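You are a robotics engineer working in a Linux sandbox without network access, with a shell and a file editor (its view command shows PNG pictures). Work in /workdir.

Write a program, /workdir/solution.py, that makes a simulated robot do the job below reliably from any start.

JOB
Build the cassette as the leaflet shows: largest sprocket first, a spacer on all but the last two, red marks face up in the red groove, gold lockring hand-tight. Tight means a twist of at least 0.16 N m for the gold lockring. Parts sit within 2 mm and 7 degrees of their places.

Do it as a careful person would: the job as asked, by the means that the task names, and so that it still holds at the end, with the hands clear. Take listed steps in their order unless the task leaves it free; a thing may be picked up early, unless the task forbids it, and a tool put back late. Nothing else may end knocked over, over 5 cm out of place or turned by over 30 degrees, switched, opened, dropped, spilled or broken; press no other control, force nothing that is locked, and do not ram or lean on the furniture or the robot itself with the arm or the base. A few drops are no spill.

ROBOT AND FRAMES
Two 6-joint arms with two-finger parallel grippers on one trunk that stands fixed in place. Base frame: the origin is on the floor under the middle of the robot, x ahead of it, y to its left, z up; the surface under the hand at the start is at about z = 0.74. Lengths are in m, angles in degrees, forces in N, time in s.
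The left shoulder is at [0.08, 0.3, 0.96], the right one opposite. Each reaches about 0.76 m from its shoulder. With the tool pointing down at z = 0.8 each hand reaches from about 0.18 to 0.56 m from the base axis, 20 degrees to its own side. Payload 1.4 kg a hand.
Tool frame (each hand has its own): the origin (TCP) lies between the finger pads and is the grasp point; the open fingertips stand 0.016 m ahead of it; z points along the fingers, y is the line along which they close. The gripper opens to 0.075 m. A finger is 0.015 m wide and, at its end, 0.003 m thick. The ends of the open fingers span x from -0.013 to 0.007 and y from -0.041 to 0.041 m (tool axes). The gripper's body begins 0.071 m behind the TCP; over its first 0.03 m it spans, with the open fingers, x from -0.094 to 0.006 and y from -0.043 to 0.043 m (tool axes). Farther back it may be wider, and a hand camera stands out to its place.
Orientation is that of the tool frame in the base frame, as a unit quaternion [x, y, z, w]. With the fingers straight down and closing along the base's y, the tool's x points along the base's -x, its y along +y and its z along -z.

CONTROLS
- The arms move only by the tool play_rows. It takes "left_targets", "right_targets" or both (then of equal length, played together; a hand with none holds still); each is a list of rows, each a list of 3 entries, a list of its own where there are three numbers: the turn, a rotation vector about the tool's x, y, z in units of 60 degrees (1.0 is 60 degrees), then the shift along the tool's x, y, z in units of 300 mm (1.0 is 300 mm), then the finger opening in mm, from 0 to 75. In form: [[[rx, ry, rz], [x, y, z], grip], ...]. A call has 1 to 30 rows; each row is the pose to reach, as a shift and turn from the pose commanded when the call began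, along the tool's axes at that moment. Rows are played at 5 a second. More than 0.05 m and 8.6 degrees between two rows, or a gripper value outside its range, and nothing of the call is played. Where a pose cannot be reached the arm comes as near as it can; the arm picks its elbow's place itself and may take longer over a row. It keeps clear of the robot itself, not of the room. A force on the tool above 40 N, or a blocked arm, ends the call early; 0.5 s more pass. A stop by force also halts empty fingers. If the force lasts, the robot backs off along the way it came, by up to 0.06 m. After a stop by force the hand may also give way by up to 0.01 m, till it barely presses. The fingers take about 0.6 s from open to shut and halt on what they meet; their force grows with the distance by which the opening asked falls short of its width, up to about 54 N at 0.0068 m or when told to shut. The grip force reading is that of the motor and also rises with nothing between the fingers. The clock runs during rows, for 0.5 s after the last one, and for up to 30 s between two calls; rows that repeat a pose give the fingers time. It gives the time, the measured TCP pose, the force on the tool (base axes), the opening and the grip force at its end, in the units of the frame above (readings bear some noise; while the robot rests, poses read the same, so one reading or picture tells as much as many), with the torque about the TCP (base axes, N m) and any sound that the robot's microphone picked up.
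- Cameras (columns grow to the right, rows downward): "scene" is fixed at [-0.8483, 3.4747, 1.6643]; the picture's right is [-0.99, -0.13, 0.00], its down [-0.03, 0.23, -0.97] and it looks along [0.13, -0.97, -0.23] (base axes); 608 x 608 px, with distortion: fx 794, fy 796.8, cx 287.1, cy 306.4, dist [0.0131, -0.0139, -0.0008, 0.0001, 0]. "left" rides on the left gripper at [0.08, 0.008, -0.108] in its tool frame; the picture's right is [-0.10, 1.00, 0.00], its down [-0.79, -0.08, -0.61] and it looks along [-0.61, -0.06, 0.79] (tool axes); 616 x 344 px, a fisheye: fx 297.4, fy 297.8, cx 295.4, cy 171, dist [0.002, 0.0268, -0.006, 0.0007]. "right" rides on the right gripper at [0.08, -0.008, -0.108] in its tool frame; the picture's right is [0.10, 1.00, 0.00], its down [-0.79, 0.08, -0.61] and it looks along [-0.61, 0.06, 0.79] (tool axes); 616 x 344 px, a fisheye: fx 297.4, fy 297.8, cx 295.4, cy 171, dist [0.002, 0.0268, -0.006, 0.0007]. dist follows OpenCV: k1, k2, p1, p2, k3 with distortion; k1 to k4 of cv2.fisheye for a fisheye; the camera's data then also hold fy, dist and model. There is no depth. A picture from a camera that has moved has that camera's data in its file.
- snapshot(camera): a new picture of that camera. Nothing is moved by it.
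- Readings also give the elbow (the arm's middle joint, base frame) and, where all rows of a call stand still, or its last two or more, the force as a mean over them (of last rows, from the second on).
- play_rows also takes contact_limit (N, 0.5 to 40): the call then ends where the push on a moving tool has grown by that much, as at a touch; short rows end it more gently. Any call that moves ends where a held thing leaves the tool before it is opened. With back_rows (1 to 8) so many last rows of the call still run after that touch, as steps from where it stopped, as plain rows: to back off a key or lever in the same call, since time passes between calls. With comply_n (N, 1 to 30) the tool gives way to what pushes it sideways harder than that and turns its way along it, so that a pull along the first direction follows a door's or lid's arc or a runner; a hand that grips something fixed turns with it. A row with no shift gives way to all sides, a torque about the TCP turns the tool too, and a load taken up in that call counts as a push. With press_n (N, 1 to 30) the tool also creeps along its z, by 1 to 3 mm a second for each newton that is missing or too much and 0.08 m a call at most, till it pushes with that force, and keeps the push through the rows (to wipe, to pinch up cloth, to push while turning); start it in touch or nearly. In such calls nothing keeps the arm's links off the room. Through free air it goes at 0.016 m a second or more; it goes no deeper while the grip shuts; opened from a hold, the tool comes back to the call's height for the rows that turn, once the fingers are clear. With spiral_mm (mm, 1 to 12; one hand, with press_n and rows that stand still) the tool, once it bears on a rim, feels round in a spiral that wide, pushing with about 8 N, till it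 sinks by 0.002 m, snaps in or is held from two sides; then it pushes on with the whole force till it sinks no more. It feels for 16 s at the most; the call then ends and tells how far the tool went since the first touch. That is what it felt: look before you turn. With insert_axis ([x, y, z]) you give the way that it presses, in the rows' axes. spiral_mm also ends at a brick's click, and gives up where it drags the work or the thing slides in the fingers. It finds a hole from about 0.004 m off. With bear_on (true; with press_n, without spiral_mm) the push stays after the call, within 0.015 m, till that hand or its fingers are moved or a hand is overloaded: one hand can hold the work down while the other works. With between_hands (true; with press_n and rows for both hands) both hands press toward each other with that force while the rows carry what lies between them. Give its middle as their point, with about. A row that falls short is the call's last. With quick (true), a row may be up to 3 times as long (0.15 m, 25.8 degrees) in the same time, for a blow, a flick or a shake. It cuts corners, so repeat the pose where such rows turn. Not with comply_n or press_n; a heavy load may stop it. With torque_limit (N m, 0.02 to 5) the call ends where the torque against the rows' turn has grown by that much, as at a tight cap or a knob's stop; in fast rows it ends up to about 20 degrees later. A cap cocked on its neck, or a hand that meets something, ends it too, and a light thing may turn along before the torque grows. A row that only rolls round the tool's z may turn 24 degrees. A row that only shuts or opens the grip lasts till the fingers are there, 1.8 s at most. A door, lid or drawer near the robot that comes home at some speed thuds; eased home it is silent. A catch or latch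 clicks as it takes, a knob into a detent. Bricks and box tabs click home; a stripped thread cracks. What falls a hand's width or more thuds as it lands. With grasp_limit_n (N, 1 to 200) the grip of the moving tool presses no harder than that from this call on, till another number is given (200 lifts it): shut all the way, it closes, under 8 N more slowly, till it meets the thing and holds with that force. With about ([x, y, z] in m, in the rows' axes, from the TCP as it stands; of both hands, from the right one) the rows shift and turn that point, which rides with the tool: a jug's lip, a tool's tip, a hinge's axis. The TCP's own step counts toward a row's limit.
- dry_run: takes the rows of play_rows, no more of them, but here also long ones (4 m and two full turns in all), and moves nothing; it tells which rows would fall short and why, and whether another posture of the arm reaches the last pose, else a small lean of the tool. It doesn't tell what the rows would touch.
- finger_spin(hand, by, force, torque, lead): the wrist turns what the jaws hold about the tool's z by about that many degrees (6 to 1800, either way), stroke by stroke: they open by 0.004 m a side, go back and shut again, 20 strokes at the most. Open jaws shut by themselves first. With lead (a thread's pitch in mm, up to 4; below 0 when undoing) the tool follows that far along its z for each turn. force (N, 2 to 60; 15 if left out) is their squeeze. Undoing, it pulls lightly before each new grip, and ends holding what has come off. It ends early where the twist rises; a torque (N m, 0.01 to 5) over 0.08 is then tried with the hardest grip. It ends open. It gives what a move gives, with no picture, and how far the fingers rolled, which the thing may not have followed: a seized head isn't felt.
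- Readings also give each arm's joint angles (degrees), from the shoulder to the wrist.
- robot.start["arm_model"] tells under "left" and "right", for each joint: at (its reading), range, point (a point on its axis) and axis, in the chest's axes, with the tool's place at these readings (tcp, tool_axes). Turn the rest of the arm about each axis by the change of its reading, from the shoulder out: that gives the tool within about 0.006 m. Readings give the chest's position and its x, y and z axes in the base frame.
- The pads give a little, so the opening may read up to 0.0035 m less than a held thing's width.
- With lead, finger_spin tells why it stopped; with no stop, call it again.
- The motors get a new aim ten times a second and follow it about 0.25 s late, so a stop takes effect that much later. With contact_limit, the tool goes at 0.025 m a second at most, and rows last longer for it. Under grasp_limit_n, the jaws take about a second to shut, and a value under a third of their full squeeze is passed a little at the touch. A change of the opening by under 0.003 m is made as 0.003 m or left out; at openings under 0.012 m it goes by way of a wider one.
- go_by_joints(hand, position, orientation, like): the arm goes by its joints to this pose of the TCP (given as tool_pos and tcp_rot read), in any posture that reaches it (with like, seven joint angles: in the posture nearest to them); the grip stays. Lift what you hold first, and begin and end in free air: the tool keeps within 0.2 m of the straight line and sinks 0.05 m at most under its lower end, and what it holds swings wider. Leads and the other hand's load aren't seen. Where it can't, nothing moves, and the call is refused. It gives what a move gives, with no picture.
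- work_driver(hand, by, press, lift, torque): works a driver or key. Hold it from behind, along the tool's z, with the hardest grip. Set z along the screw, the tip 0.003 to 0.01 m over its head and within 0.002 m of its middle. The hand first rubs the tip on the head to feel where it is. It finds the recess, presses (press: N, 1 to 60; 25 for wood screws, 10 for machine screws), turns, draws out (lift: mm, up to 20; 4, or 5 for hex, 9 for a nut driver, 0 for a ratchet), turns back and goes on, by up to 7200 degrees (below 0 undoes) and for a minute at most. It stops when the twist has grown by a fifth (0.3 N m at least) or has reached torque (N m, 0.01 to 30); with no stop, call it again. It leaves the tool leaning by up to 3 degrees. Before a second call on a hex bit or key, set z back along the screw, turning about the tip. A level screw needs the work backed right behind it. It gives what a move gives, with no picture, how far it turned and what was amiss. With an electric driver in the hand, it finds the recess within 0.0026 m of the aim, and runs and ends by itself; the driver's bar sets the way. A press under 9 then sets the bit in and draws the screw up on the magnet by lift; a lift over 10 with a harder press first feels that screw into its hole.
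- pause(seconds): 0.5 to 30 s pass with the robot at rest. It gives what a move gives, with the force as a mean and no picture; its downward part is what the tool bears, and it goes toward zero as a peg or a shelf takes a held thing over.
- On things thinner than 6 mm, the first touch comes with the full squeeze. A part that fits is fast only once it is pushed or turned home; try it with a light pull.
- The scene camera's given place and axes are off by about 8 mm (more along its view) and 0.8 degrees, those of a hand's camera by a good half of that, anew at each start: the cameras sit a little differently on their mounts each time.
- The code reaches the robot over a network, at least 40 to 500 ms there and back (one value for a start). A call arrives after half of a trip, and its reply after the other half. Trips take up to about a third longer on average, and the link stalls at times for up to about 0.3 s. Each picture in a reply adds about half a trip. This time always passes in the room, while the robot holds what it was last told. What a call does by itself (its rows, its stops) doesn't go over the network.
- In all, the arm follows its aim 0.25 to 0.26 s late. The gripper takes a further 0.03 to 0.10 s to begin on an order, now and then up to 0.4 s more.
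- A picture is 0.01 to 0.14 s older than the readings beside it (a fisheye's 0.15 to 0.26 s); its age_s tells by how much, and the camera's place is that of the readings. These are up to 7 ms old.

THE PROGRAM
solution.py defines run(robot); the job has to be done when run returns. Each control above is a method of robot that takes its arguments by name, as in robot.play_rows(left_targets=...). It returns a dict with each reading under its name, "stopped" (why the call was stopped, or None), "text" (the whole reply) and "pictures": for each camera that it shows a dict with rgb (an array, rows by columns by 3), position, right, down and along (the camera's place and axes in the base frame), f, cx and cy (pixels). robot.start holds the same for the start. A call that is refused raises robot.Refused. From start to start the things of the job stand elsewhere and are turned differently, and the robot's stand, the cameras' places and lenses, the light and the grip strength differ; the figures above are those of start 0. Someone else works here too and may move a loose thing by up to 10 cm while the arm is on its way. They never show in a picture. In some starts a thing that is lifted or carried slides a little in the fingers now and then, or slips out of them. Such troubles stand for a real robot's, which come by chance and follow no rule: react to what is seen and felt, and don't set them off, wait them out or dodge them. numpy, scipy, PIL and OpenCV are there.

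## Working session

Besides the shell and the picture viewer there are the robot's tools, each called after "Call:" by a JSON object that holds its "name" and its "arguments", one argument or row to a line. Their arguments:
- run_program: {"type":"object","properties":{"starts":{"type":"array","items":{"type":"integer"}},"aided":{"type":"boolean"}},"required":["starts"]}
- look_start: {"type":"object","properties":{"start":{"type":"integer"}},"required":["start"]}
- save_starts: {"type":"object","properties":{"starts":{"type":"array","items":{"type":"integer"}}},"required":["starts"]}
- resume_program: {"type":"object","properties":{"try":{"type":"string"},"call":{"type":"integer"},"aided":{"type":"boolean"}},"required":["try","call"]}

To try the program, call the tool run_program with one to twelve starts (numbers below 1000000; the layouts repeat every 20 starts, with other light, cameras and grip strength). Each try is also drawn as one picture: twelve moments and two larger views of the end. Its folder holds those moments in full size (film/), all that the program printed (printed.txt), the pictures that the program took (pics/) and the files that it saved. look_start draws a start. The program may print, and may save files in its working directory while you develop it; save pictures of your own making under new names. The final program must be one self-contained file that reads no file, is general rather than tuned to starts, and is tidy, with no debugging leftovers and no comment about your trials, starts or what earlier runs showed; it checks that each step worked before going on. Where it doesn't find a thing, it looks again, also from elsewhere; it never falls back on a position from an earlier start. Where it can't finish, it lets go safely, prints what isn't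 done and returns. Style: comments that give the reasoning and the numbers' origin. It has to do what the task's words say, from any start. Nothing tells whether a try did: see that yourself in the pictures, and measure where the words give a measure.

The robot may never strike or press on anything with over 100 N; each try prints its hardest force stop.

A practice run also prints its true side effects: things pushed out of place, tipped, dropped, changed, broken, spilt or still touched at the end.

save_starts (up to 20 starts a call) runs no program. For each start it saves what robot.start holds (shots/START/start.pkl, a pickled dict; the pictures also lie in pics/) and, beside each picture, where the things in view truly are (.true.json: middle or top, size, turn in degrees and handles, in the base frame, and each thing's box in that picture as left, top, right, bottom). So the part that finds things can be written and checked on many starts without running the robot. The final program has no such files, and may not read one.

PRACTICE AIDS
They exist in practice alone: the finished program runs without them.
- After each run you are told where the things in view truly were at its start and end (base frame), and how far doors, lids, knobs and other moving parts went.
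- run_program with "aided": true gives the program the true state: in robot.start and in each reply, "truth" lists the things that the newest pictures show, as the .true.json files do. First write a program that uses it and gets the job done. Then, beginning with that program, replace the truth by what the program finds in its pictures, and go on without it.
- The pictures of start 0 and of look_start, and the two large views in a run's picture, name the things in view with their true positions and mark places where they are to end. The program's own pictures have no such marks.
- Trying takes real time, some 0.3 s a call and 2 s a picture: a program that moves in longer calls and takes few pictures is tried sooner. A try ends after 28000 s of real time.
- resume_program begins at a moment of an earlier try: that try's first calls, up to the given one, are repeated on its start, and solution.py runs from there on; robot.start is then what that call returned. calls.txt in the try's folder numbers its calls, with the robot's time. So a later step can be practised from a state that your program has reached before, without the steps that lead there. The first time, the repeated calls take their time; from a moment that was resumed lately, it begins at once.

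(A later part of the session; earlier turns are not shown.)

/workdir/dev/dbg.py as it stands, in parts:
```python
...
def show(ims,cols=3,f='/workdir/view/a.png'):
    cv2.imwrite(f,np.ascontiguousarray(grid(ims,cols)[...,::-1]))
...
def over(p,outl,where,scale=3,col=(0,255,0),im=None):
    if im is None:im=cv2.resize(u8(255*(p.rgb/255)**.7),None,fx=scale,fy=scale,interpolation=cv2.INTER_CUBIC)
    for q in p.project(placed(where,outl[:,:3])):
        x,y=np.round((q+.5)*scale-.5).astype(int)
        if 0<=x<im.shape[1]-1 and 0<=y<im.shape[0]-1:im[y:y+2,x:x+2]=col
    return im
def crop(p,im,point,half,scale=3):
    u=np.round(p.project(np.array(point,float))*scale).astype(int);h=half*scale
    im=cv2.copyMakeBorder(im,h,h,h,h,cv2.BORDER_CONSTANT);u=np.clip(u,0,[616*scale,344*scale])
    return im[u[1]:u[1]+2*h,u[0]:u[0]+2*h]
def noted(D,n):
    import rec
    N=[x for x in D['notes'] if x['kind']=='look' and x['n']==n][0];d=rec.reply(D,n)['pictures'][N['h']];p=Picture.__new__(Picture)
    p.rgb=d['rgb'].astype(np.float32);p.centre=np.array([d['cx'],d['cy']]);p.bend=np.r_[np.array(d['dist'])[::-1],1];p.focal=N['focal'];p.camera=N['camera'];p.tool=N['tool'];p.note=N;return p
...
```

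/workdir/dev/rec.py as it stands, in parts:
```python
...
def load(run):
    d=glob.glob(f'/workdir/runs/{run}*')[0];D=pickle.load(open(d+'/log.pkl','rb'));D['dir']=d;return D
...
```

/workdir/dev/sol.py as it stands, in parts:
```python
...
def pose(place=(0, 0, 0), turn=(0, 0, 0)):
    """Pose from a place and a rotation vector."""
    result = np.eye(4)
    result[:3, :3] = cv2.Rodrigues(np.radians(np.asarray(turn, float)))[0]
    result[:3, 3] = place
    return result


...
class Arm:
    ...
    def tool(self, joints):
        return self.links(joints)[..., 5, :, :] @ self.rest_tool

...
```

Call:
{"name": "run_program", "arguments": {
  "starts": [40,28,30,33],
  "aided": true
}}

```text
start 40: the program ran to its end; ended at 501 s after 232 calls; force stops 0; side effects: cs spacer is still touched; picture: runs/022_start40/film.png
truly, at the start (base frame, m): thirty-two-tooth sprocket middle [0.636, 0.265, 0.822], turned -90.0 degrees; cassette spacer middle [0.446, 0.142, 0.763], turned -90.0 degrees; twenty-eight-tooth sprocket middle [0.616, -0.225, 0.814], turned -90.0 degrees; cassette spacer middle [0.521, 0.142, 0.763], turned -90.0 degrees; twenty-four-tooth sprocket middle [0.566, 0.265, 0.806], turned -90.0 degrees; cassette spacer middle [0.596, 0.142, 0.763], turned -90.0 degrees; twenty-one-tooth sprocket middle [0.536, -0.225, 0.8], turned -90.0 degrees; cassette spacer middle [0.446, -0.102, 0.763], turned -90.0 degrees; eighteen-tooth sprocket middle [0.501, 0.264, 0.795], turned -90.0 degrees; cassette spacer middle [0.521, -0.102, 0.763], turned -90.0 degrees; sixteen-tooth sprocket middle [0.461, -0.227, 0.791], turned -90.0 degrees; cassette spacer middle [0.596, -0.102, 0.763], turned -90.0 degrees; fourteen-tooth sprocket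 middle [0.441, 0.263, 0.787], turned -90.0 degrees; twelve-tooth sprocket middle [0.456, 0.062, 0.764], turned -90.0 degrees; gold lockring middle [0.456, -0.022, 0.764], turned -90.0 degrees; red t-shirt middle [0.558, -0.526, 0.77], its own corners (two of the hem, then the upper outer ends) [[0.651, -0.453, 0.743], [0.514, -0.489, 0.742], [0.518, -0.509, 0.754], [0.641, -0.537, 0.741]], the middle of its top edge [0.498, -0.561, 0.745], 19% lying open
truly, at the end (base frame, m): thirty-two-tooth sprocket middle [0.512, 0.036, 0.885], turned 98.0 degrees; twenty-eight-tooth sprocket middle [0.561, -0.204, 0.814], turned -82.0 degrees; cassette spacer middle [0.412, 0.148, 0.764], turned -88.0 degrees; twenty-four-tooth sprocket middle [0.442, 0.274, 0.806], turned -82.0 degrees; cassette spacer middle [0.513, 0.035, 0.92], turned -89.0 degrees; twenty-one-tooth sprocket middle [0.482, -0.215, 0.8], turned -82.0 degrees; eighteen-tooth sprocket middle [0.379, 0.264, 0.795], turned -82.0 degrees; cassette spacer middle [0.408, -0.094, 0.759], turned -89.0 degrees; sixteen-tooth sprocket middle [0.407, -0.227, 0.791], turned -82.0 degrees; cassette spacer middle [0.525, -0.085, 0.763], turned -82.0 degrees; fourteen-tooth sprocket middle [0.319, 0.256, 0.787], turned -82.0 degrees; twelve-tooth sprocket middle [0.362, 0.057, 0.764], turned 97.0 degrees; gold lockring middle [0.374, -0.025, 0.764], turned -82.0 degrees; hub stand middle [0.512, 0.037, 0.835], turned -82.0 degrees; cassette parts board middle [0.457, 0.029, 0.758], turned -82.0 degrees; cassette leaflet middle [0.816, 0.02, 0.873], turned -90.0 degrees
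"/workdir/dev/rec.py", line 33, in main
    try:fn(rec)
        ~~^^^^^
  File "solution.py", line 10, in job
    if n!=14:J.add_spacer(a);rec.freeze(r,J,f's{n}')
             ~~~~~~~~~~~~^^^
  File "/workdir/dev/sol.py", line 1489, in add_spacer
    self.put_on(arm, self.pick_spacer(arm))
    ~~~~~~~~~~~^^^^^^^^^^^^^^^^^^^^^^^^^^^^
  File "/workdir/dev/sol.py", line 1405, in put_on
    centred = self.enter(arm, part, eye, hub)
  File "/workdir/dev/sol.py", line 1400, in enter
    raise Trouble(f"the {part.name} doesn't go onto the splines")
sol.Trouble: the spacer doesn't go onto the splines

calls 232 real 1078 cpu 15

start 28: the program ran to its end; ended at 1017 s after 415 calls; force stops 0; side effects: cs lockring is still touched; picture: runs/022_start28/film.png
truly, at the start (base frame, m): thirty-two-tooth sprocket middle [0.536, 0.265, 0.822], turned -90.0 degrees; cassette spacer middle [0.346, 0.142, 0.763], turned -90.0 degrees; twenty-eight-tooth sprocket middle [0.516, -0.225, 0.814], turned -90.0 degrees; cassette spacer middle [0.421, 0.142, 0.763], turned -90.0 degrees; twenty-four-tooth sprocket middle [0.466, 0.265, 0.806], turned -90.0 degrees; cassette spacer middle [0.496, 0.142, 0.763], turned -90.0 degrees; twenty-one-tooth sprocket middle [0.436, -0.225, 0.8], turned -90.0 degrees; cassette spacer middle [0.346, -0.102, 0.763], turned -90.0 degrees; eighteen-tooth sprocket middle [0.401, 0.264, 0.795], turned -90.0 degrees; cassette spacer middle [0.421, -0.102, 0.763], turned -90.0 degrees; sixteen-tooth sprocket middle [0.361, -0.227, 0.791], turned -90.0 degrees; cassette spacer middle [0.496, -0.102, 0.763], turned -90.0 degrees; fourteen-tooth sprocket middle [0.341, 0.263, 0.787], turned -90.0 degrees; twelve-tooth sprocket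 middle [0.356, 0.062, 0.764], turned -90.0 degrees; gold lockring middle [0.356, -0.022, 0.764], turned -90.0 degrees; red t-shirt middle [0.458, -0.526, 0.77], its own corners (two of the hem, then the upper outer ends) [[0.551, -0.453, 0.743], [0.414, -0.489, 0.742], [0.418, -0.509, 0.754], [0.541, -0.537, 0.741]], the middle of its top edge [0.398, -0.561, 0.745], 19% lying open
truly, at the end (base frame, m): thirty-two-tooth sprocket middle [0.536, 0.265, 0.822], turned -90.0 degrees; cassette spacer middle [0.346, 0.142, 0.763], turned -90.0 degrees; twenty-eight-tooth sprocket middle [0.516, -0.225, 0.814], turned -90.0 degrees; cassette spacer middle [0.421, 0.142, 0.763], turned -90.0 degrees; twenty-four-tooth sprocket middle [0.466, 0.265, 0.806], turned -90.0 degrees; cassette spacer middle [0.496, 0.142, 0.763], turned -90.0 degrees; twenty-one-tooth sprocket middle [0.436, -0.225, 0.8], turned -90.0 degrees; eighteen-tooth sprocket middle [0.401, 0.264, 0.795], turned -90.0 degrees; sixteen-tooth sprocket middle [0.361, -0.226, 0.791], turned -90.0 degrees; fourteen-tooth sprocket middle [0.341, 0.264, 0.787], turned -90.0 degrees; twelve-tooth sprocket middle [0.356, 0.062, 0.764], turned -90.0 degrees; gold lockring middle [0.501, 0.02, 0.918], turned -166.0 degrees; hub stand middle [0.501, 0.02, 0.835], turned -90.0 degrees; cassette parts board middle [0.446, 0.02, 0.758], turned -90.0 degrees; cassette leaflet middle [0.716, 0.02, 0.873], turned -90.0 degrees
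Traceback (most recent call last):
  File "/workdir/dev/rec.py", line 33, in main
    try:fn(rec)
        ~~^^^^^
  File "solution.py", line 6, in job
    if x<530 and y>-5:return J.add_lockring()
                             ~~~~~~~~~~~~~~^^
  File "/workdir/dev/sol.py", line 1440, in add_lockring
    self.screw_down(arm, part)
    ~~~~~~~~~~~~~~~^^^^^^^^^^^
  File "/workdir/dev/sol.py", line 1476, in screw_down
    raise Trouble("the lockring doesn't get tight")
sol.Trouble: the lockring doesn't get tight

calls 415 real 1130 cpu 16

start 30: the program ran to its end; ended at 544 s after 249 calls; force stops 0; side effects: cs spacer is still touched; picture: runs/022_start30/film.png
truly, at the start (base frame, m): thirty-two-tooth sprocket middle [0.536, 0.215, 0.822], turned -90.0 degrees; cassette spacer middle [0.346, 0.092, 0.763], turned -90.0 degrees; twenty-eight-tooth sprocket middle [0.516, -0.275, 0.814], turned -90.0 degrees; cassette spacer middle [0.421, 0.092, 0.763], turned -90.0 degrees; twenty-four-tooth sprocket middle [0.466, 0.215, 0.806], turned -90.0 degrees; cassette spacer middle [0.496, 0.092, 0.763], turned -90.0 degrees; twenty-one-tooth sprocket middle [0.436, -0.275, 0.8], turned -90.0 degrees; cassette spacer middle [0.346, -0.152, 0.763], turned -90.0 degrees; eighteen-tooth sprocket middle [0.401, 0.214, 0.795], turned -90.0 degrees; cassette spacer middle [0.421, -0.152, 0.763], turned -90.0 degrees; sixteen-tooth sprocket middle [0.361, -0.277, 0.791], turned -90.0 degrees; cassette spacer middle [0.496, -0.152, 0.763], turned -90.0 degrees; fourteen-tooth sprocket middle [0.341, 0.213, 0.787], turned -90.0 degrees; twelve-tooth sprocket middle [0.356, 0.012, 0.764], turned -90.0 degrees; gold lockring middle [0.356, -0.072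, 0.764], turned -90.0 degrees; hub stand middle [0.501, -0.03, 0.835], turned -90.0 degrees
truly, at the end (base frame, m): thirty-two-tooth sprocket middle [0.501, -0.03, 0.885], turned 91.0 degrees; cassette spacer middle [0.346, 0.092, 0.763], turned -90.0 degrees; twenty-eight-tooth sprocket middle [0.501, -0.03, 0.89], turned 90.0 degrees; cassette spacer middle [0.503, -0.032, 0.92], turned -98.0 degrees; twenty-four-tooth sprocket middle [0.501, -0.03, 0.894], turned 90.0 degrees; twenty-one-tooth sprocket middle [0.436, -0.275, 0.801], turned -90.0 degrees; cassette spacer middle [0.346, -0.152, 0.763], turned -90.0 degrees; eighteen-tooth sprocket middle [0.401, 0.214, 0.795], turned -90.0 degrees; cassette spacer middle [0.421, -0.152, 0.763], turned -90.0 degrees; sixteen-tooth sprocket middle [0.361, -0.277, 0.791], turned -90.0 degrees; fourteen-tooth sprocket middle [0.341, 0.213, 0.787], turned -90.0 degrees; twelve-tooth sprocket middle [0.355, 0.01, 0.764], turned 70.0 degrees; gold lockring middle [0.356, -0.072, 0.764], turned -90.0 degrees; hub stand middle [0.501, -0.03, 0.835], turned -90.0 degrees; cassette leaflet middle [0.716, -0.03, 0.873], turned -90.0 degrees; cassette parts board middle [0.446, -0.03, 0.758], turned -90.0 degrees
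"/workdir/dev/rec.py", line 33, in main
    try:fn(rec)
        ~~^^^^^
  File "solution.py", line 10, in job
    if n!=14:J.add_spacer(a);rec.freeze(r,J,f's{n}')
             ~~~~~~~~~~~~^^^
  File "/workdir/dev/sol.py", line 1489, in add_spacer
    self.put_on(arm, self.pick_spacer(arm))
    ~~~~~~~~~~~^^^^^^^^^^^^^^^^^^^^^^^^^^^^
  File "/workdir/dev/sol.py", line 1405, in put_on
    centred = self.enter(arm, part, eye, hub)
  File "/workdir/dev/sol.py", line 1400, in enter
    raise Trouble(f"the {part.name} doesn't go onto the splines")
sol.Trouble: the spacer doesn't go onto the splines

calls 249 real 834 cpu 17

start 33: the program ran to its end; ended at 315 s after 158 calls; force stops 0; side effects: cs spacer is still touched; picture: runs/022_start33/film.png
truly, at the start (base frame, m): thirty-two-tooth sprocket middle [0.536, 0.215, 0.822], turned -90.0 degrees; cassette spacer middle [0.346, 0.092, 0.763], turned -90.0 degrees; twenty-eight-tooth sprocket middle [0.516, -0.275, 0.814], turned -90.0 degrees; cassette spacer middle [0.421, 0.092, 0.763], turned -90.0 degrees; twenty-four-tooth sprocket middle [0.466, 0.215, 0.806], turned -90.0 degrees; cassette spacer middle [0.496, 0.092, 0.763], turned -90.0 degrees; twenty-one-tooth sprocket middle [0.436, -0.275, 0.8], turned -90.0 degrees; cassette spacer middle [0.346, -0.152, 0.763], turned -90.0 degrees; eighteen-tooth sprocket middle [0.401, 0.214, 0.795], turned -90.0 degrees; cassette spacer middle [0.421, -0.152, 0.763], turned -90.0 degrees; sixteen-tooth sprocket middle [0.361, -0.277, 0.791], turned -90.0 degrees; cassette spacer middle [0.496, -0.152, 0.763], turned -90.0 degrees; fourteen-tooth sprocket middle [0.341, 0.213, 0.787], turned -90.0 degrees; twelve-tooth sprocket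 middle [0.356, 0.012, 0.764], turned -90.0 degrees; gold lockring middle [0.356, -0.072, 0.764], turned -90.0 degrees; hub stand middle [0.501, -0.03, 0.835], turned -90.0 degrees
truly, at the end (base frame, m): thirty-two-tooth sprocket middle [0.501, -0.03, 0.885], turned 90.0 degrees; twenty-eight-tooth sprocket middle [0.516, -0.275, 0.814], turned -90.0 degrees; cassette spacer middle [0.421, 0.092, 0.763], turned -90.0 degrees; twenty-four-tooth sprocket middle [0.466, 0.215, 0.806], turned -90.0 degrees; cassette spacer middle [0.509, -0.037, 0.92], turned -98.0 degrees; twenty-one-tooth sprocket middle [0.436, -0.275, 0.8], turned -90.0 degrees; cassette spacer middle [0.346, -0.152, 0.763], turned -90.0 degrees; eighteen-tooth sprocket middle [0.401, 0.214, 0.795], turned -90.0 degrees; cassette spacer middle [0.421, -0.152, 0.763], turned -90.0 degrees; sixteen-tooth sprocket middle [0.361, -0.277, 0.791], turned -90.0 degrees; cassette spacer middle [0.496, -0.152, 0.763], turned -90.0 degrees; fourteen-tooth sprocket middle [0.341, 0.213, 0.787], turned -90.0 degrees; twelve-tooth sprocket middle [0.356, 0.012, 0.764], turned 89.0 degrees; gold lockring middle [0.356, -0.072, 0.764], turned -90.0 degrees; hub stand middle [0.501, -0.03, 0.835], turned -90.0 degrees; cassette parts board middle [0.446, -0.03, 0.758], turned -90.0 degrees
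"/workdir/dev/rec.py", line 33, in main
    try:fn(rec)
        ~~^^^^^
  File "solution.py", line 10, in job
    if n!=14:J.add_spacer(a);rec.freeze(r,J,f's{n}')
             ~~~~~~~~~~~~^^^
  File "/workdir/dev/sol.py", line 1489, in add_spacer
    self.put_on(arm, self.pick_spacer(arm))
    ~~~~~~~~~~~^^^^^^^^^^^^^^^^^^^^^^^^^^^^
  File "/workdir/dev/sol.py", line 1405, in put_on
    centred = self.enter(arm, part, eye, hub)
  File "/workdir/dev/sol.py", line 1400, in enter
    raise Trouble(f"the {part.name} doesn't go onto the splines")
sol.Trouble: the spacer doesn't go onto the splines

calls 158 real 442 cpu 13
```

```bash
cd /workdir; cat > dev/lg.sh <<'E'
#!/bin/bash
# lg.sh RUN [from call] [to call] [grep]
grep '^\[[0-9]' /workdir/runs/$1/log.txt | awk -F'[][]' -v a=${2:-0} -v b=${3:-99999} '$2>=a && $2<=b' | grep -E "${4:-.}" | sed 's/array//g;s/  */ /g;s/\[ /[/g;s/\(\.[0-9][0-9]\)[0-9]*/\1/g' | cut -c1-${W:-170}
E
chmod +x dev/lg.sh; dev/lg.sh 022_start30 105 215; echo; dev/lg.sh 022_start33 104 135
```

```text
[106] gripped 39.19 8.7 [-1.92 1.62 -5.24 0.72 0.48 -0.05]
[108] lifted 39.19 8.6 12.10 [0.4 -0.9 -0.5]
[110] firm 38.80 44.2
[111] watch [13.07 46.99 60.27 46.81 53.3 102.39] 17 13 177
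[113] see_hub [-0.61 -0.88 -0.07 -0.08 0.09 -0.15] 0.67 0.88 -0.6
[115] hover 7.14 0
[116] held [0.05 5.12 -9.3 -0.11 0.02 0.36] 0.89 kin [0.79 -4.17 -0.91 0.06 -0.32 -0. ]
[117] height -8.0 [-0.4 -0.3 0.1]
[118] held [0.5 0.05 5.69 0.34 0.65 0.01] 0.76 kin [0.06 -4.65 -0.73 -0.46 -0.7 0. ]
[119] down -27.4 aim -30.70 [-1.9 1.5 2.3] [-0.05 -0.03 0.02]
[125] SEATED spacer [-0.46 0.17 -4.22 2.86 0.25 -0. ] 0.55 [('cassette spa', [0.0, 0.0, -32.0], -98.0, 0)]
[125] STATE s32
[127] mark [-4.95 -0.71 0. ]
[129] at pick [-0.72 -0.05 -1.35 0.02 0.12 -0.09] 0.0
[130] gripped 1.4 59.0 [0.14 -0.16 -3.25 -0.11 0. -0.05]
[131] lifted 1.4 [-3.2 0. -0.6] 22.59
[132] watch [23.36 47.83 48.98 45.07 68.84 101.82] 8 1 193
[134] see_hub [1.47 4.53 2.59 -0.18 0.12 0.54] 0.71 1.0 1.8
[138] hover 6.45 3.10
[139] held [-0.21 -0.24 -7.87 0.1 0.71 -1.15] 0.9 kin [0.38 -0.61 2.19 -0.24 -0.57 1.11]
[140] height -13.2 [-0.9 0.4 0. ]
[141] held [-0.01 0.18 11.19 0.72 0.01 -0.35] 0.66 kin [0.3 -0.25 2.76 0.02 -0.51 1.15]
[142] down -23.8 aim -27.20 [-0.4 -0.5 -0.3] [0. 0.06 -0.03]
[148] SEATED 28-tooth sprocket [-0.33 0.01 0.08 -1.43 1.67 0.35] 0.52 [('twenty-eight', [0.0, 0.0, -29.0], 90.0, 0)]
[148] STATE 28
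[150] peg [-0.96 -0.76 0.71 -0.14 -0.01 0. ] 0.98
[156] at pick [-1.14 -0.51 -0.73 -0.21 0.36 0.07]
[158] gripped 39.19 8.4 [0.2 -0.74 0.2 -0.3 -0.02 -0.11]
[160] lifted 39.19 8.6 18.08 [-0.2 0.5 -0.9]
[162] firm 38.5 43.6
[163] watch [20.66 55.5 50.09 38.76 50.12 112.35] 15 11 171
[165] see_hub [-0.15 -0.23 2.55 -0.05 0.54 -0.24] 0.53 1.0 0.6
[167] hover 7.86 0
[168] held [1.46 -1.3 -6.55 -0.07 1.79 0.1 ] 0.69 kin [-1.29 1.12 -1.75 -0.15 -1.52 -0. ]
[169] height -8.9 [-0.7 0.7 0.2]
[170] held [0.59 -0.05 9.22 -0.43 0.74 0.29] 0.39 kin [-1.9 1.46 -0.79 0.2 -0.16 -0. ]
[171] down -23.7 aim -25.90 [-0.1 -0.2 1. ] [-0.07 0.03 0. ]
[177] SEATED spacer [-0.6 -0.44 -5.15 -2. 1.2 -0. ] 0.56 [('cassette spa', [0.0, 0.0, -27.0], -83.0, 0)]
[177] STATE s28
[179] mark [-0.4 -0.96 0. ]
[185] at pick [0.11 0.86 0.8 0.11 -0.18 0.02] 0.0
[186] gripped 1.4 59.2 [0.71 0.65 -1.29 0.11 -0.15 -0.08]
[187] lifted 1.4 [0.2 -0.1 -1.3] 18.43
[188] watch [16.13 47.85 50.39 42.87 57.79 82.7 ] 8 2 186
[190] see_hub [0.3 -4.26 -0.25 -0.06 -0.01 -0.35] 0.86 1.0 -0.9
[194] hover 3.99 3.67
[195] held [0.48 -0.87 -4.28 -1.24 0.39 0.06] 0.95 kin [0. -0.91 -1.77 0.45 -0.55 -0.17]
[196] height -8.8 [-1.2 -0.1 1.1]
[197] held [0.27 -0.28 8.8 -0.67 -0.15 0.3 ] 0.79 kin [-0.2 -1.34 -2.03 0.16 -0.14 -0.32]
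[198] down -21.2 aim -22.40 [0.7 0.8 1.8] [0.03 0.02 0.01]
[204] SEATED 24-tooth sprocket [0.29 0.06 0.36 -0.25 1.02 0.24] 0.78 [('twenty-four-', [0.0, 0.0, -25.0], 90.0, 0)]
[204] STATE 24
[206] peg [-0.28 1.56 0.84 -0.08 -0.05 0. ] 0.94
[208] at pick [-0.24 0.53 0.13 -0.27 -0.19 0.27]
[210] gripped 39.19 6.2 [-0.54 0.35 -0.07 -0.18 -0.03 0.22]
[212] lifted 39.19 7.3 17.76 [0. -0.4 -0.2]
[214] firm 38.5 43.0
[215] watch [12.74 46.46 59.81 45.36 56.11 100.63] 17 12 177

[104] held [-0.13 0.05 6.17 -1.77 0.41 0.42] 0.9 kin [6.58 -2.6 0.37 1.02 -0.13 -0.66]
[105] down -34.5 aim -35.0 [-0.3 0.4 0.5] [0.05 -0.01 -0.02]
[111] SEATED 32-tooth sprocket [0.04 0.34 0.23 0.92 -0.46 -0.06] 0.67 []
[111] STATE 32
[113] peg [2.01 -1.03 0.35 0. 0.04 0. ] 0.88
[117] at pick [-0.4 -0.64 -0.47 0.18 0.05 0.05]
[119] gripped 39.30 15.6 [-0.26 -1.06 -0.24 -0.01 -0.04 -0.06]
[121] lifted 38.9 11.9 18.22 [0.5 0. -0.5]
[123] firm 38.6 50.6
[124] watch [12.19 50.43 51.19 51.42 51.22 103.1 ] 18 11 187
[126] see_hub [0.98 -1.26 1.26 -0.29 -0.14 -0.16] 0.72 0.91 3.0
[128] hover 9.50 0
[129] held [0.62 4.18 -10.74 -0.82 -0.04 0.07] 0.26 kin [-0.48 -2.37 -0.49 0.37 -0.12 -0. ]
[130] height 3.1 [-2.1 1.9 4.9]
[131] held [-0.04 2.79 -2.52 1.27 3.71 -0.27] 0.47 kin [-1.53 -4.15 -2.26 -0.93 -2.89 0.01]
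[132] height 3.4 [-2.3 1.6 3.7]
[133] held [-0.95 3.05 -2.5 1.72 4. -0.06] 0.6 kin [-1.75 -4.03 -2.61 -0.79 -2.91 0.04]
[134] height 3.2 [-2.1 2.6 2.7]
[135] held [-4.05 5.1 -2.67 1.55 3.32 0.03] 0.47 kin [-1.19 -3.23 -2.25 -0.16 -1.72 0.04]
```

```bash
cd /workdir; cat > dev/fits.py <<'E'
"""fits.py run calls(py expr) [half] [cols] : overlays of noted fits"""
import sys;sys.path.insert(0,'/workdir/dev')
from dbg import *;import rec
ims=[];A=sys.argv[1:];half=int(A.pop(0));cols=int(A.pop(0));sc=max(2,round(230/half))
while A:
    D=rec.load(A.pop(0));F={n['pic']:n for n in D['notes'] if n['kind']=='fit'}
    for n in eval(A.pop(0)):
        p=noted(D,n)
        if n in F:W=F[n]['where'];im=over(p,F[n]['outline'],W,sc)
        else:W=p.tool@pose((0,0,20));im=over(p,np.zeros((0,10)),W,sc)
        im=crop(p,im,W[:3,3],half,sc).copy();cv2.putText(im,str(n),(5,15),0,.6,(255,255,0),1);ims.append(im)
show(ims,cols)
E
python - <<'E'
import sys;sys.path.insert(0,'/workdir/dev')
import rec
for r in('022_start30','022_start33'):
    D=rec.load(r);print([n['pic'] for n in D['notes'] if n['kind']=='fit'])
E
```

```text
[60, 73, 87, 89, 96, 116, 118, 125, 139, 141, 148, 168, 170, 177, 195, 197, 204, 220, 222, 224, 226, 228, 230, 232, 234, 236, 238, 240, 242, 244, 246, 248]
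[60, 72, 86, 88, 90, 92, 94, 96, 98, 100, 102, 104, 111, 129, 131, 133, 135, 137, 139, 141, 143, 145, 147, 149, 151, 153, 155, 157]
```

```bash
cd /workdir; python dev/fits.py 56 4 022_start30 "[116,118,220,224,232,248]" 022_start33 "[129,131,135,139,147,157]"; dev/lg.sh 022_start30 216 240;  dev/lg.sh 022_start33 84 104 'held|height'
```

```text
[217] see_hub [-1.37 -0.13 -0.29 -0.09 0.15 -0.01] 0.67 0.88 -0.4
[219] hover 8.22 0
[220] held [-0.1 3.35 -8.78 1.01 2.6 0.26] 0.65 kin [0.45 -3. -2.74 -1.05 -2.13 -0. ]
[221] height 1.5 [-0.9 1.7 5. ]
[222] held [-0.48 2.05 -2.19 0.77 3.57 0.19] 0.76 kin [-0.53 -4.35 -2.57 -0.44 -2.29 0.01]
[223] height 1.9 [0.4 -0.4 3.5]
[224] held [-0.7 1.96 -2.58 0.9 3.96 0.29] 0.78 kin [-0.73 -5.02 -2.63 -0.3 -2.55 0.03]
[225] height 1.6 [-0.7 0.9 2.9]
[226] held [-0.59 2.23 -2.57 1.15 3.79 0.43] 0.76 kin [-1.05 -5.35 -2.35 -0.43 -2.32 0.03]
[227] height 1.5 [-2.2 0.4 4.4]
[228] held [-1.11 2.1 -2.61 1.2 3.58 0.42] 0.68 kin [-1.11 -4.95 -2.22 -0.49 -2.16 0.02]
[229] height 1.5 [-1. 0. 4.4]
[230] held [-1.06 2.03 -2.54 1.38 3.83 0.46] 0.76 kin [-1.15 -4.85 -2.3 -0.6 -2.4 0.03]
[231] height 1.5 [-0.9 0.2 4.1]
[232] held [-1.12 2.02 -2.56 1.19 3.54 0.5 ] 0.71 kin [-0.88 -4.46 -2.26 -0.46 -2.2 0.03]
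[233] height 1.5 [-0.9 0.3 4.6]
[234] held [-1.12 1.98 -2.68 1.36 3.58 0.56] 0.75 kin [-1.18 -4.91 -2.15 -0.57 -2.16 0.03]
[235] height 1.6 [-1.2 -0.2 4.5]
[236] held [-1.14 2. -2.53 1.31 3.61 0.65] 0.69 kin [-0.93 -4.51 -2.37 -0.61 -2.39 0.03]
[237] height 1.5 [-0.1 0.6 2.9]
[238] held [-1.14 1.91 -2.41 1.27 3.46 0.63] 0.74 kin [-1.01 -4.53 -2.39 -0.59 -2.26 0.02]
[239] height 1.4 [-1.7 0. 3.8]
[240] held [-1.22 1.97 -2.48 1.23 3.37 0.6 ] 0.76 kin [-0.95 -4.61 -2.19 -0.64 -2.19 0.02]
[86] held [-5.46 3.51 -5.15 -1.88 -0.13 2.51] 0.96 kin [6.74 -3.83 -1.18 0.76 0.07 -2.49]
[87] height -0.2 [-0.1 2.2 2.1]
[88] held [9.35 -2.23 0.69 1.96 -0.15 -2.66] 0.23 kin [-3.81 -1.86 -1.09 -0.92 0.91 0.24]
[89] height 0.1 [0.2 -0.4 1.1]
[90] held [-6.94 -0.92 -1.59 1.7 1.62 -1.03] 0.22 kin [2.48 1.47 0.8 -0.56 -0.33 1.25]
[91] height 0.3 [1.5 -2.2 -0.7]
[92] held [-6.01 5.07 -1.77 2.23 -0.45 2.41] 0.43 kin [6.64 -3.46 0.83 -1.39 1.53 -1.52]
[93] height -0.3 [0.2 -0.3 1.6]
[94] held [-0.24 2.27 -1.64 -0.38 1.01 -2.25] 0.26 kin [6.14 -5.27 1.32 1.55 0.15 0.39]
[95] height -2.1 [-0.4 -0.7 0.9]
[96] held [1.45 2.1 0.47 0.49 0.64 0.54] 0.3 kin [5.59 -5.69 1.03 -0.26 0.1 -0.43]
[97] height -2.6 [-2.2 -2. 1.5]
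[98] held [1.56 1.82 1.16 1.08 1.28 -0.06] 0.31 kin [5.29 -5.41 0.84 -0.48 -0.5 -0.6 ]
[99] height -2.9 [-2.3 2.1 2.1]
[100] held [1.54 1.92 1.15 1.2 0.61 -0.37] 0.31 kin [5.63 -5.37 1.12 -0.77 0.09 -0.33]
[101] height -2.9 [0.5 -2.1 -0.2]
[102] held [1.72 1.61 1.28 0.57 1.17 -0.42] 0.33 kin [4.95 -4.7 1. -0.17 -0.56 -0.14]
[103] height -7.2 [0.3 0. -0.7]
[104] held [-0.13 0.05 6.17 -1.77 0.41 0.42] 0.9 kin [6.58 -2.6 0.37 1.02 -0.13 -0.66]
```

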